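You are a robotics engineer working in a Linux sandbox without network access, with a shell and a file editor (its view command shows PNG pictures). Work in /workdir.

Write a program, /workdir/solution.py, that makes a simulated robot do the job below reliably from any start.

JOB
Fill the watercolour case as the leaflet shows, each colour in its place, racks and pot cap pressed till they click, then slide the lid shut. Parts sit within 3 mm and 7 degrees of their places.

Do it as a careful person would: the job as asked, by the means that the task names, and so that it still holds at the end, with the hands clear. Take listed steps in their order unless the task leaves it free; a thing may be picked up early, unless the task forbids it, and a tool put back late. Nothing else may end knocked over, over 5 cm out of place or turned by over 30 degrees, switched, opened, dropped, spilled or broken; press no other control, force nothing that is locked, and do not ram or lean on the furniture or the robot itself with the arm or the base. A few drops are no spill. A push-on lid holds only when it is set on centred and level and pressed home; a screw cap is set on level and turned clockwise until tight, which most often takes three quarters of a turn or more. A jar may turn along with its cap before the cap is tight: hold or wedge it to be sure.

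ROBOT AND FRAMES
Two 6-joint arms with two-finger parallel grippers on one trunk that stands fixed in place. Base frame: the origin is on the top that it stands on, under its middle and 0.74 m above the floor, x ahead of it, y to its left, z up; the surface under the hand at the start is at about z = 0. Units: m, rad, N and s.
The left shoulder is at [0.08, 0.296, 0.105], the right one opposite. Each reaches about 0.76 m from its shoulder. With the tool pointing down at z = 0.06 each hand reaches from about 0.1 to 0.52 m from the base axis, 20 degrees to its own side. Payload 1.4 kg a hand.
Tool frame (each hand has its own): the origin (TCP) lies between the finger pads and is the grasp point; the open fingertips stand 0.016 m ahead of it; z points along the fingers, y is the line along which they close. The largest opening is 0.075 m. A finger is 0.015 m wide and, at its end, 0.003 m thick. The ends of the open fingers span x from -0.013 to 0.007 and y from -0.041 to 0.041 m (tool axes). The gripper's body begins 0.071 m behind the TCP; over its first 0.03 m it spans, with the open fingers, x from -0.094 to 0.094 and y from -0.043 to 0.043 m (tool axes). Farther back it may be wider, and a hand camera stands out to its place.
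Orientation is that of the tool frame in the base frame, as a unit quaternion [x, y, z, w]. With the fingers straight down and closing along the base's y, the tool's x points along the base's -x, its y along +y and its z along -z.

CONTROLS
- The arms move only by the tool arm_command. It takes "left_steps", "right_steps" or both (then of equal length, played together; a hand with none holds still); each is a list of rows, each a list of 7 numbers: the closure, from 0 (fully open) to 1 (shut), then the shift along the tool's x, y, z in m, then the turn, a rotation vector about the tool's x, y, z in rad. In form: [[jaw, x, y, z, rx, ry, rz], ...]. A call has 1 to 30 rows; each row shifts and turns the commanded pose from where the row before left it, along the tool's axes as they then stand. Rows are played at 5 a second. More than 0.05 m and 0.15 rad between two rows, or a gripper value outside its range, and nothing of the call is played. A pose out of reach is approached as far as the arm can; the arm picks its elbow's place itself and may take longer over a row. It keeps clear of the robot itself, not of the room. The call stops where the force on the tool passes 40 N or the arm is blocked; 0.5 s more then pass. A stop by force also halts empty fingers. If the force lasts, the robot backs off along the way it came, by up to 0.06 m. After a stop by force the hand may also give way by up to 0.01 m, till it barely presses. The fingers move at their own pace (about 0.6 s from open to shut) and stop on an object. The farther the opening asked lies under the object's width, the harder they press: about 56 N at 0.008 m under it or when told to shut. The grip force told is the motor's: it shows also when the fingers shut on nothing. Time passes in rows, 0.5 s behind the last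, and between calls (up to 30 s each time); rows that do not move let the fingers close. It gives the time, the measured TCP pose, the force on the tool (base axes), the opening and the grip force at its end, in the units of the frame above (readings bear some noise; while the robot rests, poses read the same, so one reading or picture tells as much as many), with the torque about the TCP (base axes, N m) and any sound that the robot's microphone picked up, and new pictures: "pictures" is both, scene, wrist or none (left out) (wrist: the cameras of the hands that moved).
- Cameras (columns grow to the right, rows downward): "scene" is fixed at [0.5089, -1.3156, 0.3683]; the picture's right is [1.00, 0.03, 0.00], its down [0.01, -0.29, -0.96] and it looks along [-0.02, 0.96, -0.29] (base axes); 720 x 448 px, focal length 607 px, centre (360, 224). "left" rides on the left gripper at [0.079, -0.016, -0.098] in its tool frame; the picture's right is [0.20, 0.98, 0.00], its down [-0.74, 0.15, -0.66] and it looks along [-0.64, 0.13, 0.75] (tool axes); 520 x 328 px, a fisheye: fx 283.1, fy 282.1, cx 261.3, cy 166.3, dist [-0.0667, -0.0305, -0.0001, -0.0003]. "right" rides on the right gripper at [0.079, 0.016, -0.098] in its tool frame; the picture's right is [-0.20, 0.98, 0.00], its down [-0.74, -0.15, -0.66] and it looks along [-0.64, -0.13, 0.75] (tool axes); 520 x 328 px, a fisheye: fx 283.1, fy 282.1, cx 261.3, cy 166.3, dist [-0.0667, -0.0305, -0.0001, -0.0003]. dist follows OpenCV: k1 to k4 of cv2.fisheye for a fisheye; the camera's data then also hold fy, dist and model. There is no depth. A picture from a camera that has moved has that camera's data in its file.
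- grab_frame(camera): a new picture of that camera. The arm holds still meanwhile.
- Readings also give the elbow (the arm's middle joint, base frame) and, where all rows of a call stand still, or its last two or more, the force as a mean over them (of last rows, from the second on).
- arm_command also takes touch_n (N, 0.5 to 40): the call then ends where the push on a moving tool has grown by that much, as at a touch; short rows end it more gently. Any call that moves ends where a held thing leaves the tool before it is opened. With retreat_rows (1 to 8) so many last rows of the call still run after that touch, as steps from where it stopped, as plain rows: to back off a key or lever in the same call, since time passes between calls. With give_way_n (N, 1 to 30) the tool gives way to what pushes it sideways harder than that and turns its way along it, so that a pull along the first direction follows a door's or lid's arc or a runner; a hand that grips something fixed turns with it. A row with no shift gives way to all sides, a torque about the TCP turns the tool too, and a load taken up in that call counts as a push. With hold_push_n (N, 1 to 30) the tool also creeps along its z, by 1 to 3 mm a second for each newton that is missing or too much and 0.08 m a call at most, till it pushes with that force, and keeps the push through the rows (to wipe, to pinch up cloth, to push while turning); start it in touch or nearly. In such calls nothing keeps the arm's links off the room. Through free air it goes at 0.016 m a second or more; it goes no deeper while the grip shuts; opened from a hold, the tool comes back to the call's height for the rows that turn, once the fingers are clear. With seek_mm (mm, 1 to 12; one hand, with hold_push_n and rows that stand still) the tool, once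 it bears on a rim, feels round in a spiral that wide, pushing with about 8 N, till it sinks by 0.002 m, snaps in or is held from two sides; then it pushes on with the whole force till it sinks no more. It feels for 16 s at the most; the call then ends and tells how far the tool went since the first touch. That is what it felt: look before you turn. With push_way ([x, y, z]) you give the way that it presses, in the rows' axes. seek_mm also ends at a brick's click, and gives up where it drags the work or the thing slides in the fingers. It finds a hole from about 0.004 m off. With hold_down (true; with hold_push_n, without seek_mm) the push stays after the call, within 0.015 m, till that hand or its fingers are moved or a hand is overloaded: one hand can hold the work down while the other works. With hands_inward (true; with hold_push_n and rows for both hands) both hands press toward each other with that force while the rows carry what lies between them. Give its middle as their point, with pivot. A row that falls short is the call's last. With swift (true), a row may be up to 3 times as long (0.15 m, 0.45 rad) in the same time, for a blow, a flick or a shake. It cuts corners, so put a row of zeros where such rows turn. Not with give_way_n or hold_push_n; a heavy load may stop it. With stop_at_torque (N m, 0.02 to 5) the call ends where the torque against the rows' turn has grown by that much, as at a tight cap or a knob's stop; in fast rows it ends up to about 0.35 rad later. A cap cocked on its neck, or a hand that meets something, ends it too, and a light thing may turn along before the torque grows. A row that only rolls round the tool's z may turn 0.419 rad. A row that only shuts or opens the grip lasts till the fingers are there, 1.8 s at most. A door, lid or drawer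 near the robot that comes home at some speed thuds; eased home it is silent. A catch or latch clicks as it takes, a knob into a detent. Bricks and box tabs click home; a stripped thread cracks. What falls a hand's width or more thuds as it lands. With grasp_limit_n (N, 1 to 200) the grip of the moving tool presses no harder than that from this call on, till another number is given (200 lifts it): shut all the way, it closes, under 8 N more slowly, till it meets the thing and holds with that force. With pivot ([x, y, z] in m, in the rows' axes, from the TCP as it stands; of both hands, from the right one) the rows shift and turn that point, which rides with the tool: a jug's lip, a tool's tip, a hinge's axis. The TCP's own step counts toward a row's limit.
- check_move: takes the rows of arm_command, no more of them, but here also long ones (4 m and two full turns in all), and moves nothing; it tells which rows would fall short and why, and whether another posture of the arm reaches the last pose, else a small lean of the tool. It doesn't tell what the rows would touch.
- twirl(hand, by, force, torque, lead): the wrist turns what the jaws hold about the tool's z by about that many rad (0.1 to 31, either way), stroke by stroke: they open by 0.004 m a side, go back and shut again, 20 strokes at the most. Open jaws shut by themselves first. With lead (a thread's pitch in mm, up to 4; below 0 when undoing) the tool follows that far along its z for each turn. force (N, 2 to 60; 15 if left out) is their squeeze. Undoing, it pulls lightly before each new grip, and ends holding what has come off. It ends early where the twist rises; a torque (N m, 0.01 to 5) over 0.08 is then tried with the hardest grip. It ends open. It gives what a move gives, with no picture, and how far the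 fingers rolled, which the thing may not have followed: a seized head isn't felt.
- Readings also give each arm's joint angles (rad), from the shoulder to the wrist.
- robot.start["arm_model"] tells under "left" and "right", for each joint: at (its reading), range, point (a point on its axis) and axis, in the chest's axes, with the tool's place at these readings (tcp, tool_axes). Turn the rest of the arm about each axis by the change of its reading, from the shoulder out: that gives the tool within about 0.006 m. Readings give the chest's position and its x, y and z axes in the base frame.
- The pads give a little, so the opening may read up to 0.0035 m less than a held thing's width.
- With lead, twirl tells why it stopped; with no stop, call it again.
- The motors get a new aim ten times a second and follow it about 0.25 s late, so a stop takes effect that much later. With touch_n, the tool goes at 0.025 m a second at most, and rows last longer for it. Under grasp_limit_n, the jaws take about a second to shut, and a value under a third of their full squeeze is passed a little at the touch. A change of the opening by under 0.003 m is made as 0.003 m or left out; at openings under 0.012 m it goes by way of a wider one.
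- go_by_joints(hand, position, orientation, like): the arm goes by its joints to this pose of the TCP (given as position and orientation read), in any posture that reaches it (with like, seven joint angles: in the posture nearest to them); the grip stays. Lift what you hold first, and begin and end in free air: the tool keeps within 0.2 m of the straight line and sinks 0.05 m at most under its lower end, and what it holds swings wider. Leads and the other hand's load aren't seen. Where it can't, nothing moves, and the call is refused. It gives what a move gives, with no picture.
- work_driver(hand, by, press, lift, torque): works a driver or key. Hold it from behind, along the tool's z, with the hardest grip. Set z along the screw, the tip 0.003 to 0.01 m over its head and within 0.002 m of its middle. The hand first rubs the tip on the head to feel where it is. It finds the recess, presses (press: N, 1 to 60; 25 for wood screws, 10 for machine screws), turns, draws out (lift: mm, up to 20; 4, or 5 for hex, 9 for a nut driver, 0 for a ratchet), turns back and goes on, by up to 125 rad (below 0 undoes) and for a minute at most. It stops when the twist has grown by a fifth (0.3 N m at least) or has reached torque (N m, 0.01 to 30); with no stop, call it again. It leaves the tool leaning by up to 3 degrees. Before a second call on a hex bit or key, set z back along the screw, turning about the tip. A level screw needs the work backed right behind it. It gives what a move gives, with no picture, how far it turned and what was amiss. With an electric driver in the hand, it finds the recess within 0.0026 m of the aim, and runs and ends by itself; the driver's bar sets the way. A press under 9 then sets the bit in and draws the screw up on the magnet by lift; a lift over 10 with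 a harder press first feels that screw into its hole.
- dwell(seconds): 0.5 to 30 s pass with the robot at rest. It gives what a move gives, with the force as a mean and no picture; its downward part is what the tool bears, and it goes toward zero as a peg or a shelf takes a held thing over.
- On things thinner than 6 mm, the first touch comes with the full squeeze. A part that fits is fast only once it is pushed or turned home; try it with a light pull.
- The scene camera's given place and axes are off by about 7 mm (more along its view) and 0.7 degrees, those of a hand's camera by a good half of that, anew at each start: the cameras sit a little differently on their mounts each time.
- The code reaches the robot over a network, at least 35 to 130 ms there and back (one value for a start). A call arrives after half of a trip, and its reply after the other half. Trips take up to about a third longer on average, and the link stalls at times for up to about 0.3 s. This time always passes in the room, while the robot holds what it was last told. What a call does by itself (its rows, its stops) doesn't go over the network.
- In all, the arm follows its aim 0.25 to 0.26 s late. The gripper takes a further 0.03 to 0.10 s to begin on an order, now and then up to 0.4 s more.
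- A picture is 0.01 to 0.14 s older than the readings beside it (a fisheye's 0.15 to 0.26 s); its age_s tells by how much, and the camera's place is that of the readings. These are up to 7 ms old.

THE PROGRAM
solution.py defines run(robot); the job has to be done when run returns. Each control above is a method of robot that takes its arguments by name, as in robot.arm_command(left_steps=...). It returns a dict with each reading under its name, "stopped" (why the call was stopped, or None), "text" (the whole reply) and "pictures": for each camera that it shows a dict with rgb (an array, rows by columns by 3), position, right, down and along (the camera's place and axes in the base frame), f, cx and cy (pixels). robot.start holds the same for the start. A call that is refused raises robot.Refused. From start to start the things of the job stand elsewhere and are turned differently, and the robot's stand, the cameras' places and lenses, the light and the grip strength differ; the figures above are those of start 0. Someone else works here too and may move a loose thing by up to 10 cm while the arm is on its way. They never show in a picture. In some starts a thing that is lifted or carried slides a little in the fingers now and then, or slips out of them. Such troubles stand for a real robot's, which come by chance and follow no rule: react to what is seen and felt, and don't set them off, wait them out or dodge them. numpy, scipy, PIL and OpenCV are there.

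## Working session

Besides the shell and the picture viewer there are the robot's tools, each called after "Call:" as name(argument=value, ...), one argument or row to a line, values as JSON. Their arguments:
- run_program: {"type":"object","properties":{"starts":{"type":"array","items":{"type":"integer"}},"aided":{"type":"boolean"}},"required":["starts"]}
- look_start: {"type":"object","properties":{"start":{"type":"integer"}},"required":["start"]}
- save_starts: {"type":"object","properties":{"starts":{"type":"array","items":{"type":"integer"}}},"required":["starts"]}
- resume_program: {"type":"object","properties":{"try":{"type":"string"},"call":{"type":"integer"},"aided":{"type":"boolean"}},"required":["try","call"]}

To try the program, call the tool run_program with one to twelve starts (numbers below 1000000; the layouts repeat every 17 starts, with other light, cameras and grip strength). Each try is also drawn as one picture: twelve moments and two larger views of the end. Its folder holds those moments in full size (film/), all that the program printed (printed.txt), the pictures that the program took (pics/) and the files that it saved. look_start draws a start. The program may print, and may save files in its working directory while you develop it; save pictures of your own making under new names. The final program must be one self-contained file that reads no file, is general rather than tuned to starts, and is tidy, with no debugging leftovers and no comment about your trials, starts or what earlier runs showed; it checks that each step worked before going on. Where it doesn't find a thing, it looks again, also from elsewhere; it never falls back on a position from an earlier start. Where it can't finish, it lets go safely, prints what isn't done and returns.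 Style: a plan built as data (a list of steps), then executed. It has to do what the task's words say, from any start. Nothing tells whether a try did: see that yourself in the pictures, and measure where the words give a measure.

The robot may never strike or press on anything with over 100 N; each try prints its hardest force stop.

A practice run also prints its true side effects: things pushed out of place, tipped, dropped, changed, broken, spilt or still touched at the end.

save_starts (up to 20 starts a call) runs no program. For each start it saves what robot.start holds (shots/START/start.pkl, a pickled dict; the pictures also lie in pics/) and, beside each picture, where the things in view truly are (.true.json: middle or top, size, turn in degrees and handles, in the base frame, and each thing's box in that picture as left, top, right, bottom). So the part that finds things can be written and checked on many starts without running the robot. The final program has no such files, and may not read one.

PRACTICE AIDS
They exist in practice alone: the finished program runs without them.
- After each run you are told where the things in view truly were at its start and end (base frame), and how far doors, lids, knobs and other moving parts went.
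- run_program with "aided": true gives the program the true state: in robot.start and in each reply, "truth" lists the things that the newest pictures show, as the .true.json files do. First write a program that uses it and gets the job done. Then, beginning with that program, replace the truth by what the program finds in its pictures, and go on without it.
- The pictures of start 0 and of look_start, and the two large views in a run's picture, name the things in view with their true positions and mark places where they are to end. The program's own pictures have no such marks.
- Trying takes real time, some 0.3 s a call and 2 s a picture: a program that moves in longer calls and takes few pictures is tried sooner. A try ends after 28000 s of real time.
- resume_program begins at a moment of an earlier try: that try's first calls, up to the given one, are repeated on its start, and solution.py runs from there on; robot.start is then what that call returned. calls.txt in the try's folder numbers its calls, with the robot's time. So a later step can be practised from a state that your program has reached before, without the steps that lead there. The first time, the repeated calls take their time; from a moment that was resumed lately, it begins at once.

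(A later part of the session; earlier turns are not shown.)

```bash
cd /workdir && cat src/f_parts.py src/g_room.py src/h_survey.py
```

```text
# ---------------------------------------------------------------- the parts and how to find them

# Tones on a scale on which the table has TABLE_TONE.
TABLE_TONE, WHITE = 12, {None: (15.5, 15.3, 15.5)}
PAINTS = {"yellow": (17.3, 16, 8.1), "orange": (17.1, 12.1, 7.2), "red": (14.7, 8.2, 8.4), "pink": (17.1, 13, 15),
          "purple": (11.5, 8.9, 13.2), "blue": (8, 9.8, 15.4), "teal": (7.8, 13.8, 14.5), "green": (8.6, 13.1, 8.3),
          "brown": (11.4, 9.4, 8.1), "black": (8.6, 8.5, 8.5)}
TOP_TONES = {"rack": (13.9, 13.8, 14.1), "well": (13.2, 13.1, 13.2), "pot": (11.9, 12, 12.3),
             "cap": (7.5, 9.6, 13.8), "brush": (13, 8.3, 8.5)}


def unlike(tone, colour):
    """The squared distance of a tone from a colour, in units of what shade and glare do to it."""
    seen, wanted = np.log(tone), np.log(colour)
    light = seen.mean(-1) - wanted.mean()
    hue = wanted - wanted.mean()
    off = seen - wanted - light[..., None]
    paler = off @ unit(hue)
    return (light / 0.13) ** 2 + (paler / (0.03 + 0.22 * norm(hue))) ** 2 + (norm(off) ** 2 - paler ** 2) / 0.035 ** 2


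def upright(x, y, z):
    return (-x, -y, 0), (x, y, z)


class Kind:
    """A sort of part: its wire, its boxes in mm, the turns that leave it the same and the ways it can lie."""

    def __init__(self, name, count, wire, boxes, symmetry, turns=(), patch=None, propped=0, weight=0.0):
        self.name, self.count, self.wire, self.boxes, self.symmetry = name, count, wire, boxes, symmetry
        self.patch = patch          # where its paint shows, in mm: half length, half width, height
        self.propped = propped      # how high over the board it is laid out
        self.weight = weight        # in N, where it matters
        self.round = len(symmetry) > 2 and symmetry[1, 2, 2] == 1
        low, high = MM * np.array(boxes[0])
        self.middle, self.half = (low + high) / 2, (high - low) / 2
        self.corners = MM * np.vstack([box_corners(*box) for box in boxes])
        self.surface = np.c_[(*combinations(*(np.linspace(a, b, np.clip(int((b - a) / 0.001), 2, 45)) for a, b in zip(low, high))),)]
        self.surface = self.surface[box_distance(self.surface, low, high) > -1e-6]
        if self.round:
            self.surface = self.surface[norm(self.surface[:, :2]) <= high[0]]
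        self.rim = np.vstack([ring(high[0] / MM, z, ANY) if self.round else loop(rectangle(*high[:2] / MM, z), ANY, 5)
                              for z in (low[2] / MM, high[2] / MM)])[:, :3]
        self.rests = [shift(z=-apply(turn @ pose(-self.middle), self.corners)[:, 2].min()) @ turn @ pose(-self.middle)
                      for turn in (np.eye(4), *turns)]
        radius = self.half.min()
        centres = combinations(*(np.linspace(a + radius, b - radius, 1 + int(np.ceil((b - a - 2 * radius) / 0.03 - 1e-6)))
                                 for a, b in zip(low, high)))
        self.balls = np.c_[(*centres, np.full(len(centres[0]), radius))]

    def upper_wire(self, eye, up=UP):
        """The wire without the low edges of a tall part, which a seat may hide."""
        wire = self.wire(eye, up)
        return wire[wire[:, 2] > self.middle[2] + 0.002] if self.half[2] > 0.006 and up[2] > 0.7 else wire


HALF_TURN, ALL_ROUND = np.array([0, np.pi]), np.arange(24) * 15 * DEG
ON_SIDE, ON_END, OVER = rot_y(np.pi / 2), rot_x(np.pi / 2), rot_y(np.pi)
PAN_KIND = Kind("pan", 10, pan_wire, [upright(10, 15, 14)], rot_z(HALF_TURN), (ON_SIDE, ON_END, OVER), (6, 10, 13))
RACK_KIND = Kind("rack", 2, rack_wire, [upright(*RACK)], rot_z(HALF_TURN))
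WELL_KIND = Kind("well", 2, well_wire, [upright(16, 16, 17)], rot_z(ALL_ROUND), (ON_SIDE,))
POT_KIND = Kind("pot", 1, pot_wire, [upright(19, 19, 24)], rot_z(ALL_ROUND), (ON_SIDE,))
CAP_KIND = Kind("cap", 1, cap_wire, [upright(CAP[0], *CAP)], rot_z(ALL_ROUND), (), (11, 11, 10))
BRUSH_KIND = Kind("brush", 1, brush_wire, [((-80, -4.5, -4.5), (80, 4.5, 4.5))], rot_x(ALL_ROUND), (), (35, 1, 3), 7.5)
LID_KIND = Kind("lid", 1, lid_wire, [upright(*LID), upright(*HANDLE)], rot_z(HALF_TURN), propped=7, weight=1.8)
KINDS = (LID_KIND, RACK_KIND, BRUSH_KIND, CAP_KIND, WELL_KIND, POT_KIND, PAN_KIND)


@dataclass(eq=False)
class Part:
    kind: Kind
    T: np.ndarray
    score: float = 0.0
    tone: np.ndarray = None
    colour: str = None          # of a pan's paint, once that has been seen
    seat: np.ndarray = None     # its pose in the case, once it is there

    @property
    def middle(self):
        return apply(self.T, self.kind.middle)

    def overlaps(self, other):
        return any(box_distance(apply(inv(a.T), b.middle) - a.kind.middle, -a.kind.half, a.kind.half) < 0.9 * b.kind.half[:2].min()
                   for a, b in ((self, other), (other, self)))


def paint_at(view, kind, T):
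    """The tone of a part's paint if it lies at T, or None where that doesn't show."""
    if kind.patch is None:
        return None
    if kind is not BRUSH_KIND and apply(inv(T), view.eye)[2] < MM * kind.patch[2] + 0.2 * norm(view.eye - T[:3, 3]):
        return None
    x, y = combinations(np.linspace(-1, 1, 5), np.linspace(-1, 1, 5))
    pixels = view.project(apply(T, MM * np.c_[x, y, 1 + 0 * x] * kind.patch))
    shown = view.sees(pixels)
    return np.median(sample(view.tone, pixels[shown]), 0) if shown.sum() > 5 else None


class Mosaic:
    """Several views merged into a plan of the edges that lie at a height over the ground."""
    STEP, WAYS = 0.0015, 12

    def __init__(self, views, ground, low, high, height):
        x, y = np.meshgrid(*(np.arange(a, b, self.STEP) for a, b in zip(low, high)))
        self.points = np.dstack([x, y, ground(np.dstack([x, y, 0 * x]), 0.01) + height])
        edges, self.seen = np.zeros(x.shape + (2,), np.float32), np.zeros(x.shape, np.float32)
        for view in views:
            rows, columns = np.nonzero(worth(view, self.points[::8, ::8]) > 0.01)
            if len(rows) == 0:
                continue
            window = tuple(slice(max(0, 8 * i.min() - 8), 8 * i.max() + 8) for i in (rows, columns))
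            weight = cv2.erode(np.float32(worth(view, self.points[window])), np.ones((3, 3)))
            plan = sample(view.tone, view.project(self.points[window]))
            gx, gy = (cv2.Sobel(plan, cv2.CV_32F, *order, scale=1 / 8) for order in ((1, 0), (0, 1)))
            tensor = np.dstack([(gx * gx - gy * gy).mean(2), 2 * (gx * gy).mean(2), (gx * gx + gy * gy).mean(2)])
            tensor = cv2.GaussianBlur(tensor, (0, 0), 0.9)
            edges[window] += tensor[..., :2] * (weight / (tensor[..., 2] + 0.16 ** 2))[..., None]
            self.seen[window] += weight
        edges /= self.seen[..., None] + 0.01
        angles = 2 * np.pi * np.arange(self.WAYS) / self.WAYS
        self.maps = [np.pad(edges @ np.float32([-np.cos(a), -np.sin(a)]), 100) for a in angles]

    def peaks(self, wire, period):
        """The level poses that best fit a wire seen from above, the best first."""
        wire = wire[np.linspace(0, len(wire) - 1, min(len(wire), 56)).astype(int)]
        height, width = self.seen.shape
        best, turn = np.full((height, width), -1, np.float32), np.zeros((height, width))
        for yaw in np.arange(0, period + 1e-6, np.clip(0.003 / norm(wire[:, :2]).max(), 0.035, 0.17)):
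            spots = np.round(apply(rot_z(yaw), wire[:, :3]) / self.STEP).astype(int) + 100
            ways = np.round((np.arctan2(wire[:, 4], wire[:, 3]) + yaw) * self.WAYS / np.pi).astype(int) % self.WAYS
            total = np.zeros((height, width), np.float32)
            for (u, v, _), way in zip(spots, ways):
                total += self.maps[way][v:v + height, u:u + width]
            turn[total > best] = yaw
            np.maximum(best, total, out=best)
        best /= len(wire)
        rows, columns = np.nonzero((best == cv2.dilate(best, np.ones((9, 9)))) & (best > 0.17))
        found = sorted(zip(best[rows, columns], rows, columns), reverse=True)[:80]
        return [pose(self.points[r, c]) @ rot_z(turn[r, c]) for _, r, c in found]


# ---------------------------------------------------------------- the room and ways through it

WALL = 0.17
SLATS = [((13, y - 4, 0), (113, y + 4, 14)) for y in (75, -75)]
BRUSH_RESTS = [((a, y - 3, 0), (b, y + 3, top)) for y in (55, -48) for a, b, top in ((-57, -53, 20), (-53, -43, 13.5), (-43, -39, 20))]
FORKS = [((x - 3, -7.5, 0), (x + 3, 7.5, 34)) for x in (-110, 26.5)]
PARKED = np.array([0, -0.75, 2.15, 1.2, 0, 0])
HEADROOM = 0.02


def posture(reach, height, tilt):
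    """The angles that hold the tool so far out and up, tilted outward by so many degrees."""
    return inverse(0.105 * UP, shift(reach, 0, height) @ rot_y(-tilt * DEG) @ DOWN)


def lifted(arm, q, height):
    """Angles near q that hold the tool about that much higher."""
    J = jacobian(arm.root, q, forward(arm.root, q)[:3, 3]) * np.array([1, 1, 1, 0.15, 0.15, 0.15])[:, None]
    return q + J.T @ np.linalg.solve(J @ J.T + 0.0005 * np.eye(6), np.r_[height * UP, 0, 0, 0])


class Room:
    """What is known to stand where, and how clear of it an arm stays."""

    def __init__(self, arms, bench):
        self.arms, self.bench = arms, bench
        self.leaflet, self.leaflet_doubt = bench, (0.035, 0.15)
        self.boards, self.case, self.parts = [], None, []

    def other(self, arm):
        return self.arms[1 - self.arms.index(arm)]

    def look(self, arm):
        return arm.look(np.vstack([MAST_BALLS, arm_balls(arm.root, arm.q)[0], self.other(arm).balls()]))

    def put_case(self, T):
        self.case.T = level(T)
        for part in self.parts:
            if part.seat is not None:
                part.T = self.case.T @ part.seat

    def ground(self, points, soft=0.001, grow=0.0):
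        """The height of the table or board under points."""
        half = MM * np.array(BOARD_SIZE) + grow
        beside = [box_distance(apply(inv(board.T), points)[..., :2], -half, half) for board in self.boards]
        return MM * BOARD_HEIGHT * ramp(np.min(beside, 0), soft, -soft)

    def furniture(self):
        """The boards and the case as boxes: a pose, and a low and a high corner in mm."""
        if self.case is None:
            return [(self.bench, (-600, -750, 0), (0, 750, CASE_HEIGHT))]
        return ([(board.T, *upright(*BOARD_SIZE, BOARD_HEIGHT)) for board in self.boards]
                + [(self.boards[1].T, *box) for box in SLATS + BRUSH_RESTS]
                + [(self.case.T, *box) for box in CASE_WALLS + FORKS])

    def settled(self, kind, T, grow=0.0):
        """The pose in which a part comes to rest if let down from the level pose T, with its supports grown a little."""
        points = apply(T, kind.surface)
        points = points[points[:, 2] < points[:, 2].min() + 0.0008]
        support = np.zeros(len(points))
        for place, low, high in self.furniture():
            if high[2] != 20 or kind is not BRUSH_KIND:
                over = box_distance(apply(inv(place), points)[:, :2], MM * np.array(low[:2]), MM * np.array(high[:2])) < grow
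                support[over] = np.maximum(support[over], MM * high[2])
        middle, slope = apply(T, kind.middle), np.zeros(2)
        for step in (0.07, 0.012, 0.002):
            slopes = slope + step * np.c_[(*combinations(around(6, 1), around(6, 1)),)]
            lifts = (support - points[:, 2] - slopes @ (points - middle)[:, :2].T).max(1)
            best = (lifts + 0.0005 * norm(slopes)).argmin()
            slope = slopes[best]
        return pose(middle + lifts[best] * UP) @ rot((slope[1], -slope[0], 0)) @ pose(-middle) @ T

    def boxes(self, skip=()):
        return self.furniture() + [(part.T, *box) for part in self.parts if part not in skip for box in part.kind.boxes]

    def low_gap(self, balls, boxes):
        """The gap between balls and the table with these boxes on it, as far as it is small."""
        gaps = balls[..., 2] - balls[..., 3]
        low = gaps < MM * CASE_HEIGHT + 2 * HEADROOM
        near, least = balls[low], gaps[low]
        for T, *corners in boxes if len(near) else ():
            corners = MM * np.array(corners)
            centre, size = apply(T, corners.mean(0)), norm(corners[1] - corners[0]) / 2 + 2 * HEADROOM
            close = norm(near[:, :2] - centre[:2]) - near[:, 3] < size
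            gap = box_distance(apply(inv(T), near[close, :3]), *corners) - near[close, 3]
            least[close] = np.minimum(least[close], gap)
        gaps[low] = least
        return gaps.min(-1)

    def high_gap(self, balls):
        """The gap between balls and the leaflet, the wall and the camera mast."""
        x, y, z = np.moveaxis(apply(inv(self.leaflet), balls[..., :3]), -1, 0)
        (back, top), (depth, width) = MM * np.array(LEAFLET_TOP), self.leaflet_doubt
        leaflet = np.max([(z * back - x * top) / np.hypot(back, top) - depth, np.abs(y) - MM * LEAFLET_WIDTH - width, z - top - depth], 0)
        wall = WALL - apply(inv(self.bench), balls[..., :3])[..., 0]
        return np.minimum((np.minimum(leaflet, wall) - balls[..., 3]).min(-1), ball_gap(balls, MAST_BALLS))

    def clearance(self, arm, q, gap, load=None, boxes=None, planning=False):
        """How clear of everything an arm is at each of the angles q, with load as balls in the tool frame."""
        upper, fore, tool = arm_balls(arm.root, q)
        balls = hand_balls(arm.side, gap) if load is None else np.vstack([load, hand_balls(arm.side, gap)])
        hand = placed(tool, balls)
        whole = np.concatenate([hand[..., ::2, :], hand[..., -1:, :], fore, upper[..., 3:, :]], -2)
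        other = self.other(arm)
        other = other.outline(self.parked(other) if planning else other.q)
        return np.min([self.low_gap(np.concatenate([hand, fore[..., -2:, :]], -2), self.boxes([arm.held]) if boxes is None else boxes),
                       self.high_gap(whole), ball_gap(whole, other) - 0.008,
                       2 * arm.self_gap(q, gap), 0.7 * arm.slack(q)], 0)

    def route(self, arm, goal):
        """Angles that lead to goal with headroom, which is less only near the ends; short steps where it is small."""
        start, random = arm.q, np.random.default_rng(0)
        load = None if arm.held is None else placed(arm.hold, arm.held.kind.balls)
        gap = max(arm.gap, arm.opening)
        boxes = self.boxes([arm.held]) + [(self.bench, (-600, -750, 0), (0, 750, CASE_HEIGHT - 15))]    # the case may be anywhere

        def paced(vias):
            path = [start, *vias, goal]
            legs = [np.linspace(a, b, 3 + int(40 * np.abs(a - b) @ (0.7, 0.6, 0.5, 0.3, 0.3, 0.15))) for a, b in zip(path, path[1:])]
            q = np.vstack(legs)
            if arm.slack(q).min() < min(0.01, arm.slack(start)):
                return None
            gaps = self.clearance(arm, q, gap, load, boxes)
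            needed = [gaps[end] - 0.002 + 0.03 * np.abs(q - q[end]).max(1) for end in (0, -1)]
            if np.any(gaps < np.minimum(np.min(needed, 0), HEADROOM)):
                return None
            poses = forward(arm.root, q)
            steps = between(poses[:-1], poses[1:])
            lengths = np.max([norm(steps[:, :3]), 0.3 * norm(steps[:, 3:]), 0.3 * np.abs(np.diff(q, axis=0)).max(1)], 0)
            rows = np.r_[0, np.cumsum(lengths / np.clip(0.8 * gaps[1:], 0.01, 0.037))]
            return np.transpose([np.interp(np.linspace(0, rows[-1], int(rows[-1]) + 2)[1:], rows, angles) for angles in q.T])

        def folded(q, like):
            return np.r_[q[0], like[1:5], q[5]]

        tries = [[]]
        for height in (0.02, 0.045, 0.08, 0.13):
            a, b = lifted(arm, start, height), lifted(arm, goal, height)
            tries += [[a], [b], [a, b]]
        for like in (posture(0.3, 0.17, 8), posture(0.17, 0.16, 5), PARKED):
            for ends in ((start, goal), (lifted(arm, start, 0.06), lifted(arm, goal, 0.06))):
                a, b = (folded(q, like) for q in ends)
                tries += [[ends[0], *vias, ends[1]] for vias in ([a], [b], [a, b])]
        for count in [1] * 30 + [2] * 90:
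            yaws = random.uniform(min(start[0], goal[0]) - 0.6, max(start[0], goal[0]) + 0.6, count)
            tries.append([np.r_[yaw, random.choice([PARKED, posture(random.uniform(0.16, 0.4), 0.17, 8)])[1:5],
                                random.choice([start[5], goal[5], random.uniform(-2, 2)])] for yaw in yaws])
        for vias in tries:
            if (path := paced(vias)) is not None:
                return path
        raise Trouble(f"the {arm.name} arm has no free way")

    def travel(self, arm, goal, **options):
        arm.follow(self.route(arm, goal), **options)

    def parked(self, arm):
        """The angles that fold an arm over its base, turned away from the other one if there is room."""
        goals = PARKED + np.outer(arm.side * np.array([1.4, 1.7, 1.1, 2, 0.7, 2.3, 0.3, 0, -0.4, -0.8]), np.eye(6)[0])
        return goals[np.argmax([min(self.high_gap(arm.outline(q)), HEADROOM) for q in goals])]


# ---------------------------------------------------------------- looking over the bench

VIEWPOINTS = np.array([posture(*place) + (yaw * DEG, 0, 0, 0, 0, roll * DEG)
                       for place in ((0.16, 0.16, 5), (0.28, 0.17, 8), (0.40, 0.17, 12), (0.48, 0.17, 27), (0.55, 0.15, 38))
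                       for yaw in range(-140, 141, 10) for roll in (0, 80, -80)])


def scan(room, arm, points, least, gaps=None):
    """Take pictures until one more would show fewer than least points that need it."""
    choices = VIEWPOINTS[room.clearance(arm, VIEWPOINTS, FULL_GAP) > HEADROOM]
    shown = []
    for arm.probe.T in forward(arm.root, choices) @ arm.mount:
        rays = arm.probe.eye - points
        shown.append(arm.probe.sees(arm.probe.project(points)) * ramp(norm(rays), 0.46, 0.38) * ramp(unit(rays)[:, 2], 0.55, 0.68))
    need, shown, chosen, views = np.ones(len(points)), np.array(shown), [], []
    while np.minimum(shown, need).sum(1).max() >= least:
        best = np.minimum(shown, need).sum(1).argmax()
        chosen.append(best)
        need, shown[best] = np.maximum(need - 0.75 * shown[best], 0), 0
    while chosen:
        chosen.sort(key=lambda k: np.abs((choices[k] - arm.q) * (2, 1, 1, 1, 1, 0.7)).max())
        arm.opening = gaps[len(views) % len(gaps)] if gaps else arm.opening
        try:
            way = room.route(arm, choices[chosen.pop(0)])
        except Trouble:
            continue
        arm.follow(way, still=2)
        views.append(room.look(arm))
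    return views


def bench_points(room):
    """Points all over the part of the table where things may lie."""
    x, y = combinations(np.arange(-0.54, 0.05, 0.03), np.arange(-0.51, 0.52, 0.03))
    points = apply(room.bench, np.c_[x, y, 0.01 + 0 * x])[(x < 0) | (np.abs(y) > 0.22)]
    reach = np.min([norm(points[:, :2] - arm.root[:2]) for arm in room.arms], 0)
    return points[(reach > 0.06) & (reach < 0.8) & (norm(points[:, :2]) > 0.07)]


def showing(views, point, least=0.0):
    """The views that show a point, the best first."""
    return sorted((view for view in views if worth(view, point) > least), key=lambda view: -worth(view, point))


def calibrate(room, views):
    """Work out the arms' errors and where the boards, the case and the leaflet stand."""
    calibration = Calibration(room.arms)
    room.boards = [calibration.add(Landmark(room.bench @ place, board_outline, board_wire)) for place in BOARD_PLACES]

    def refine(landmarks, *passes):
        for coarse in passes:
            for view in views:
                view.arm.locate(view)
                for landmark in landmarks:
                    calibration.sight(view, landmark, coarse)
            calibration.solve(5)
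        for view in views:
            view.arm.locate(view)
            view.arm.mask(view)

    for arm in room.arms:
        own = [view for view in views if view.arm is arm]
        if own:
            arm.gain = grey_gain(np.vstack([view.rgb for view in own]), np.vstack([~view.blocked for view in own]))
        for view in own[:6]:
            arm.locate(view)
            calibration.sight(view, None)
            calibration.solve(1)
    refine([])
    refine(room.boards, True, True)
    T = find_case(views, room.bench)
    if T is None:
        raise Trouble("the case was not found")
    room.case = calibration.add(Landmark(T, case_outline, case_wire, (0.02, 0.02, 0.1)))
    refine(room.boards + [room.case], True, True)
    room.case.T = calibration.guesses[-1] = open_end(room.case.T, views)
    refine(room.boards + [room.case], False, False)
    T = find_leaflet(views, room.bench)
    if T is not None:
        room.leaflet, room.leaflet_doubt = T, (0.005, 0.005)
    return calibration


def open_end(T, views):
    """Of a pose of the case and the same turned end for end, the one that fits the pictures."""
    def agreement(T):
        fits = [fit(view, case_wire, T, (0.003,) * 3 + (0.01,) * 3) for view in showing(views, T[:3, 3])[:5]]
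        return sum(found.score * found.count for found in fits)
    return max(T, T @ rot_z(np.pi), key=agreement)
```

```bash
cd /workdir && cat src/i_find.py src/j_grasps.py src/j_slides.py
```

```text
# ---------------------------------------------------------------- finding the parts

VIEW_NOISE = np.diag([0.001, 0.001, 0.0004, 0.004, 0.004, 0.01]) ** 2
PLAN_HEIGHTS = MM * np.array([11, 15.5, 22, 30])


def top_tone(view, kind, T):
    """The tone of the middle of a part's upper face, on the scale of the ground round it; None if hidden."""
    top = np.abs(T[2, :3]) > 0.7
    spots = np.c_[(*combinations(*([np.sign(T[2, k])] if top[k] else np.linspace(-0.55, 0.55, 5) for k in range(3))),)]
    middle = kind.middle - (0.02, 0, 0) * np.array(kind is BRUSH_KIND)
    face = view.project(apply(T, middle + spots * kind.half))
    ground = view.project(apply(T, middle) * (1, 1, 0) + ring(38, 0, ANY)[:, :3])
    face, ground = (sample(view.tone, pixels)[view.sees(pixels)] for pixels in (face, ground))
    return TABLE_TONE * np.median(face, 0) / np.median(ground.max(1)) if len(face) > 8 < len(ground) else None


def examine(kind, T, views, spread, reaches=(9, 6, 4, 2.5)):
    """A part as fitted near T in several views, scored by how well they bear it out."""
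    doubt, scores, weights, tones = np.diag(np.square(spread)), [], [], []
    for view in views:
        found = fit(view, kind.wire, T, doubt + VIEW_NOISE, reaches, paint_at(view, kind, T))
        share = found.count / len(kind.wire(apply(inv(T), view.eye), T[2, :3]))
        if share < 0.3:
            continue
        scores.append(found.score)
        weights.append(share ** 2 * (0.05 + worth(view, apply(T, kind.middle))))
        tones.append(top_tone(view, kind, found.T))
        if found.score > 0.3:
            T = nudge(T, doubt @ np.linalg.solve(doubt + VIEW_NOISE, between(T, found.T)))
            doubt = np.linalg.inv(np.linalg.inv(doubt) + np.linalg.solve(np.eye(6) + found.info @ VIEW_NOISE, found.info))
    tones = [tone for tone in tones if tone is not None]
    return Part(kind, T, np.dot(scores, weights) / (sum(weights) + 0.02), np.median(tones, 0) if tones else None)


def best_views(views, kind, T, count=3):
    corners = apply(T, np.vstack([kind.corners[:8], kind.middle]))
    worths = [worth(view, corners).mean() * view.sees(view.project(corners)).mean() ** 2 for view in views]
    return [views[k] for k in np.argsort(worths)[::-1][:count] if worths[k] > 0.15 * max(worths)]


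def resting_part(room, kind, T, views):
    """The part that lies at about the level pose T, flat or leaning on an edge."""
    guesses = [room.settled(kind, T, grow) for grow in (0.002, -0.002)]
    views, parts = best_views(views, kind, guesses[0]), []
    for guess in guesses[:1 + (norm(between(*guesses)[3:]) > 0.05)]:
        spread = (0.003, 0.003, 0.0003, 0.008, 0.008, min(0.1, 0.003 / kind.half.max()))
        if kind is LID_KIND or norm(between(T, guess)[3:]) > 0.03:
            spread = np.maximum(spread, (0, 0, 0.0015, 0.04, 0.04, 0))
        parts.append(examine(kind, guess, views, spread))
    return parts[-1] if parts[-1].score > parts[0].score + 0.04 else parts[0]


def merit(part):
    """A part's score, less for a wrong colour; this also names the paint of a pan."""
    if part.kind is LID_KIND:
        return part.score
    if part.tone is None:
        return part.score - 0.15
    tones = {None: TOP_TONES.get(part.kind.name)}
    if part.kind is PAN_KIND:
        tones = PAINTS if part.T[2, 2] > 0.7 else WHITE
    part.colour = min(tones, key=lambda name: unlike(part.tone, tones[name]))
    return part.score - 0.02 * max(0, unlike(part.tone, tones[part.colour]) - 4)


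def candidates(room, views, kind, rest, plan_at):
    """Level poses at which a part may lie one way up, the likeliest first."""
    if kind is BRUSH_KIND:
        def red(tone):
            return ramp(np.log(tone[..., 0] / tone[..., 1:].max(-1)), 0.12, 0.25) * ramp(tone[..., 1] / tone[..., 2], 1.12, 1.06)
        return [T @ rot_z(end) @ shift(-MM * (BRUSH_BUTT + BRUSH_NECK) / 2) @ rest
                for T, length, width in blobs(views, red, room.bench, 0.016, 0.002, 1) if length > 0.04 > 2 * width for end in HALF_TURN]
    wire = kind.wire(apply(inv(rest), 9 * UP), rest[2, :3])
    wire = np.c_[apply(rest, wire[:, :3]), wire[:, 3:6] @ rest[:3, :3].T]
    plan = plan_at(PLAN_HEIGHTS[np.abs(PLAN_HEIGHTS - np.median(wire[:, 2]) - MM * kind.propped).argmin()])
    standing = abs(rest[2, 2]) > 0.9
    return [level(T) @ rot_z(end) @ rest for T in plan.peaks(wire, 0 if kind.round and standing else np.pi)
            for end in HALF_TURN[:2 - standing]]


def find_parts(room, views, points):
    """Add to the room's parts those missing ones that the views show among the points."""
    plan_at = cache(lambda height: Mosaic(views, room.ground, points[:, :2].min(0), points[:, :2].max(0), height))

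    def vacant(part):
        return not any(part.overlaps(other) or part.colour and part.colour == other.colour
                       for other in room.parts if other.kind is not LID_KIND)

    for kind in KINDS:
        def missing():
            return kind.count - sum(part.kind is kind for part in room.parts)

        found = []
        for rest in kind.rests if missing() else ():
            places = [T for T in candidates(room, views, kind, rest, plan_at) if vacant(Part(kind, T))]
            found += [resting_part(room, kind, T, views) for T in places[:2 * missing() + 8]]
            for part in sorted(found, key=merit, reverse=True):
                least = 0.62 if part.T[2, 2] < 0.7 else 0.5 if rest is kind.rests[-1] else 0.57
                if missing() and merit(part) > least and vacant(part):
                    room.parts.append(part)
            if not missing():
                break


# ---------------------------------------------------------------- choosing grasps

HOVER, SPARE = 0.055, 0.014


@dataclass(eq=False)
class Grasp:
    T: np.ndarray       # the tool in the part's frame as it takes hold
    shut: np.ndarray    # the same once the fingers have shut and lined the part up
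    opening: float
    width: float
    cost: float         # of taking the part so
    fitting: float      # the cost of leading it into its seat so


def across(centre, lever, width, swings, turn=np.eye(4), most=30, skews=(0,), cost=0.0):
    """Grasps that close along the y axis of turn, swung about it from straight down and skewed; in mm and degrees."""
    poses = turn @ rot_y(np.multiply(swings, DEG)) @ DOWN
    poses[:, :3, 3] = MM * (centre - poses[:, :3, 2] * lever)
    grasps = []
    for T, swing in zip(poses @ pose(-PAD), swings):
        for skew in skews if abs(swing) < 55 else (0,):
            askew = pose(MM * np.array(centre)) @ rot_z(skew * DEG) @ pose(-MM * np.array(centre))
            grasps.append(Grasp(askew @ T, T, MM * (width + 0.2 * abs(skew)) + SPARE, MM * width,
                                cost + abs(skew) / 20, (swing / 15) ** 2 if abs(swing) <= most else np.inf))
    return grasps


def by_the_rim(radius, height, wall):
    """Slanting grasps of a cup's near wall, for one that is too far away to be taken across."""
    grasps = []
    for tilt, end in zip(*combinations(np.array([35, 45, 52, 58]) * DEG, HALF_TURN)):
        opening = height * np.sin(tilt) + 6
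        T = shift(0, -MM * radius, 0.004) @ rot_x(tilt) @ shift(0, MM * opening / 2, 0.016)
        shut = shift(0, MM * (wall / 2 - radius), MM * 0.4 * height + 0.016)
        grasps.append(Grasp(T @ rot_z(end) @ DOWN, shut @ rot_z(end) @ DOWN, MM * opening, MM * wall, 2, np.inf))
    return grasps


ROUND_ABOUT, FROM_ABOVE, ASKEW = np.arange(-180, 180, 7.5), np.arange(-52.5, 53, 7.5), (0, -12, 12, -24, 24)
GRASPS = {
    "pan": across((0, 0, 7), (5, 9, 4), 30, ROUND_ABOUT, skews=ASKEW) + across((0, 0, 7), (5, 9, 2), 20, ROUND_ABOUT, rot_z(np.pi / 2), -1),
    "rack": across((0, 0, 5), (0, 0, 2.5), 37, FROM_ABOVE, skews=ASKEW[:3]),
    "well": across((0, 0, 8.5), (0, 0, 5), 32, ROUND_ABOUT) + by_the_rim(16, 17, 2.5),
    "pot": across((0, 0, 12), (0, 0, 6), 38, ROUND_ABOUT) + by_the_rim(19, 24, 1.5),
    "cap": across((0, 0, 4.5), (0, 0, 1), 43, FROM_ABOVE),
    "brush": [grasp for end in HALF_TURN for x in (0, -25, 25, -70)
              for grasp in across((x, 0, 0), (0, 0, 0), 9, FROM_ABOVE, rot_z(end), 30 if abs(x) < 30 else -1, cost=abs(x) / 50)],
    "lid": across((0, 0, 12), (0, 0, 1), 14, FROM_ABOVE, skews=ASKEW[:3]),
}


def hover(T, height=HOVER):
    """The pose that a tool pose is approached from."""
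    return pose(height * unit(UP - T[..., :3, 2])) @ T


def grasp_costs(room, arm, part, T, boxes, taking, snug=0.0):
    """For each grasp of a part at T, how awkward it is (infinite: impossible) and which of its equal poses is best."""
    grasps = GRASPS[part.kind.name]
    openings = np.array([grasp.opening - snug for grasp in grasps])[:, None]
    tools = (T @ part.kind.symmetry) @ np.array([grasp.T if taking else grasp.shut for grasp in grasps])[:, None]
    q = inverse(arm.root, np.array([tools, hover(tools, HOVER / 3), hover(tools)]))
    slack = arm.slack(q).min(0)
    tilt = np.arccos(np.clip(-tools[..., 2, 2], -1, 1))
    costs = np.full(slack.shape, np.inf)
    for opening in np.unique(openings):
        chosen = (slack > 0.02) & (tilt < 65 * DEG) & (openings == opening)
        if chosen.any():
            gaps = room.clearance(arm, q[:, chosen], opening, None, boxes, planning=True)
            gaps = np.minimum(gaps[0] + 0.002, gaps[1:].min(0))
            costs[chosen] = np.where(gaps > 0.002, ramp(gaps, 0.006, 0.002), np.inf)
    costs += (tilt / (45 * DEG)) ** 2 + 0.6 * ramp(slack, 0.25, 0.02) + np.array([grasp.cost for grasp in grasps])[:, None] * taking
    costs += 0.03 * np.nan_to_num(np.abs(q[0, ..., 5]) + 3 * np.abs(q[0, ..., 4]))
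    return costs.min(1), costs.argmin(1)


def free_spots(room, part, arms):
    """A few places on even ground, clear of other things, that the arms reach with ease."""
    points = bench_points(room) * (1, 1, 0)
    points = points[apply(inv(room.bench), points)[:, 0] > -0.5]
    points[:, 2] = room.ground(points)
    size = norm(part.kind.half[:2])
    rim = points[:, None] + ring(size / MM + 12, 0, ANY, count=16)[:, :3]
    balls = np.c_[points + 0.03 * UP, np.full(len(points), 0.001)][:, None]
    gaps = [room.high_gap(balls) - 0.03] + [norm(points[:, :2] - arm.root[:2]) - 0.1 for arm in room.arms]
    gaps += [box_distance(apply(inv(T), points)[:, :2], MM * np.array(low[:2]), MM * np.array(high[:2])) - 0.0005 * high[2]
             for T, low, high in room.boxes([part]) if high[2] != BOARD_HEIGHT]
    cramped = 3 * ramp(np.min(gaps, 0) - size, 0.04, 0.005) + 3 * (np.ptp(room.ground(rim), axis=1) > 0)
    reaches = [np.abs(norm(points[:, :2] - arm.root[:2]) - 0.33) for arm in arms]
    spots = []
    for reach in reaches * 2 + [np.max(reaches, 0)] * 2:
        costs = cramped + 8 * reach + norm(points - part.middle) + sum(2 * ramp(norm(points - spot), 0.15, 0.05) for spot in spots)
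        if cramped[costs.argmin()] < 3:
            spots.append(points[costs.argmin()])
    return spots


@dataclass
class Move:
    arm: Arm
    grasp: Grasp
    start: np.ndarray       # of the part's equal poses at either end, those that the grasp goes with
    end: np.ndarray
    last: bool              # whether it ends in the seat


def first_move(room, arms, part, seat, beneath=()):
    """The first of the easiest moves, with regrasps where needed, that take a part to a seat (None: upright anywhere)."""
    kind, grasps = part.kind, GRASPS[part.kind.name]

    def options(T, taking, skip=(), snug=0.0):
        boxes = room.boxes([part, *skip])
        return [T, *map(np.array, zip(*(grasp_costs(room, arm, part, T, boxes, taking, snug) for arm in arms)))]

    def price(a, b):
        return 1.5 + (a[1] + b[1]).min()

    here, goals = options(part.T, True), []
    if seat is not None:
        goals = [options(seat, False, beneath, 0.004)]
        goals[0][1] = 2 * goals[0][1] + [grasp.fitting for grasp in grasps]
    ways = [(price(here, goal), goal) for goal in goals]
    if np.isfinite(here[1]).any() and min([cost for cost, _ in ways], default=np.inf) > 3.5:
        yaws = [0] if kind.round else np.arange(0, (2 if kind is BRUSH_KIND else 1) * np.pi, np.pi / 4)
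        places = [pose(spot) @ rot_z(yaw) for spot in free_spots(room, part, arms) for yaw in yaws]
        stands = [options(place @ kind.rests[0], False) for place in places]
        onward = [min((price(options(stand[0], True), goal) for goal in goals), default=0) for stand in stands]
        ways += [(price(here, stand) + cost, stand) for stand, cost in zip(stands, onward)]
        if not any(np.isfinite(cost) for cost, _ in ways):
            sides = [options(place @ rot_z(end) @ rest, False) for place in places for end in HALF_TURN for rest in kind.rests[1:2]]
            ways += [(price(here, side) + min(price(side, stand) + cost for stand, cost in zip(stands, onward)), side)
                     for side in stands + sides]
    cost, there = min(ways, key=lambda way: way[0], default=(np.inf, None))
    if not np.isfinite(cost):
        return None
    best = np.unravel_index((here[1] + there[1]).argmin(), here[1].shape)
    start, end = (T @ kind.symmetry[which[best]] for T, _, which in (here, there))
    move = Move(arms[best[0]], grasps[best[1]], start, end, any(there is goal for goal in goals))
    move.cost = cost
    return move


# ---------------------------------------------------------------- making room for the lid

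CASE_RIM = loop(rectangle(CASE_LENGTH, CASE_WIDTH, 0), ANY, 12)[:, :3]
CASE_GRASPS = [grasp for end in HALF_TURN
               for centre, width, yaw in [((x, y, 37), 10, 0) for x in (-90, -45, 0, 45) for y in (70, -70)] + [((-124, 0, 37), 8, np.pi / 2)]
               for grasp in across(centre, (0, 0, 0), width, (0, -15, 15, -30, 30), rot_z(yaw + end))]
NOSE_UP = 5 * DEG


def lid_at(x, y=0.0, z=0.0, pitch=0.0):
    """The lid in the case, its leading edge so many mm beside and over the grooves' floor."""
    return shift(MM * x, MM * y, MM * (GROOVE[0] + z)) @ rot_y(pitch) @ shift(MM * LID[0])


def plan_gap(room, poses, outline, boxes):
    """Seen from above, how far an outline at each pose stays from boxes, the robot, the leaflet and the table's edge."""
    depth, width = np.array(room.leaflet_doubt) / MM
    boxes = boxes + [(pose(arm.root), *upright(*FOOT / MM)) for arm in room.arms] + [(np.eye(4), *upright(70, 70, 0))]
    boxes.append((room.leaflet, (-depth, -LEAFLET_WIDTH - width, 0), (300, LEAFLET_WIDTH + width, 0)))
    gaps, size = np.full(len(poses), 0.03), norm(outline).max() + 0.03
    for T, low, high, sign in [(*box, 1) for box in boxes] + [(room.bench, (-550, -700), (WALL / MM, 700), -1)]:
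        def gap(points):
            return sign * box_distance(points[..., :2], MM * np.array(low[:2]), MM * np.array(high[:2]))
        near = (gaps > -0.01) & (gap(apply(inv(T), poses[:, :3, 3])) < size)
        gaps[near] = np.minimum(gaps[near], gap(apply(inv(T) @ poses[near], outline)).min(-1))
    return gaps


def case_gap(room, poses):
    loose = [(part.T, *part.kind.boxes[0]) for part in room.parts if part.seat is None]
    return plan_gap(room, poses, CASE_RIM, room.furniture()[:2] + loose)


def entry_costs(room, arm, poses):
    """How awkward it is to slide the lid in with the case at each pose; best is straight away from the arm's base."""
    hold = shift(z=0.012) @ rot_z(np.pi) @ rot_y(np.array([-15, -15, -35]) * DEG) @ DOWN @ pose(-PAD)
    tools = poses[:, None] @ np.array([lid_at(x) for x in (CASE_LENGTH + 10, 0, -INNER_LENGTH)]) @ hold
    out = tools[:, 0, :2, 3] - arm.root[:2]
    askew = np.arccos(np.clip(-(unit(out) * poses[:, :2, 0]).sum(-1), -1, 1))
    costs = (askew / (25 * DEG)) ** 2 + ((norm(out) - 0.3) / 0.12) ** 2
    q = inverse(arm.root, tools)
    chosen = (costs < 12) & (arm.slack(q).min(1) > 0.05)
    rests = [(room.boards[1].T, *box) for box in BRUSH_RESTS]
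    gaps = np.minimum(plan_gap(room, poses[chosen] @ lid_at(CASE_LENGTH + 10), CASE_RIM, rests),
                      room.clearance(arm, q[chosen], 0.03, None, [], planning=True).min(1))
    costs[chosen] += np.where(gaps > 0.005, 2 * ramp(gaps, 0.025, 0.005), np.inf)
    return np.where(chosen, costs, np.inf)


def slide(*poses):
    """Level poses in small steps through some others."""
    path = [poses[0]]
    for a, b in zip(poses, poses[1:]):
        step = between(a, b)
        path += [nudge(a, share * step) for share in np.linspace(0, 1, 2 + int(norm(step[:3]) / 0.012 + abs(step[5]) / 0.09))[1:]]


def case_path(room, arms):
    """The arm that is to slide the lid in, and a free way for the case to where it can."""
    start = room.case.T
    places = room.bench @ flat(*combinations(np.arange(-0.46, -0.08, 0.02), around(0.6, 0.02), np.arange(0, 360, 7.5) * DEG))
    places = places[norm(places[:, :3, 3] - start[:3, 3]) < 0.45]
    places = np.concatenate([[start], places[case_gap(room, places) > 0.012]])
    steps = between(start, places)
    efforts = 4 * norm(steps[:, :3]) + 0.4 * np.abs(steps[:, 5]) + 1.5 * (norm(steps) > 1e-6)
    costs = np.array([entry_costs(room, arm, places) for arm in arms]) + efforts
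    hubs = room.bench @ pose([(-0.2, 0, 0), (-0.27, 0, 0), (-0.35, 0, 0), (-0.43, 0, 0)])
    least = min(case_gap(room, places[:1])[0] - 0.002, 0.006)
    for index in np.argsort(costs, None)[:300]:
        hand, place = np.unravel_index(index, costs.shape)
        goal = places[place]
        for vias in [[]] + [[level(pose(hub[:3, 3], T[:3, :3])) for T in (start, goal)] for hub in hubs]:
            path = slide(start, *vias, goal)
            if np.isfinite(costs[hand, place]) and case_gap(room, path).min() > least:
                return arms[hand], path if place else path[:0]
    raise Trouble("there is no room for the lid")


def case_grasp(room, arms, path):
    """The arm and the grasp of a wall that take the case farthest along a path, and how far."""
    tools, options = path[:, None] @ np.array([grasp.T for grasp in CASE_GRASPS]), []
    for arm in arms:
        first = inverse(arm.root, np.array([tools[0], hover(tools[0])]))
        free = room.clearance(arm, first, 0.024, planning=True).min(0) > 0.003
        able = free & (room.clearance(arm, inverse(arm.root, np.array([tools, hover(tools)])), 0.024, None, [], planning=True).min(0) > 0.012)
        for grasp, count, T in zip(CASE_GRASPS, np.cumprod(able, 0).sum(0), tools[0]):
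            options.append((count - grasp.fitting / 4 - 10 * abs(grasp.T[0, 3]) - 3 * norm(T[:3, 3] - arm.root), count, arm, grasp))
    return max(options, key=lambda option: option[0])[1:]
```

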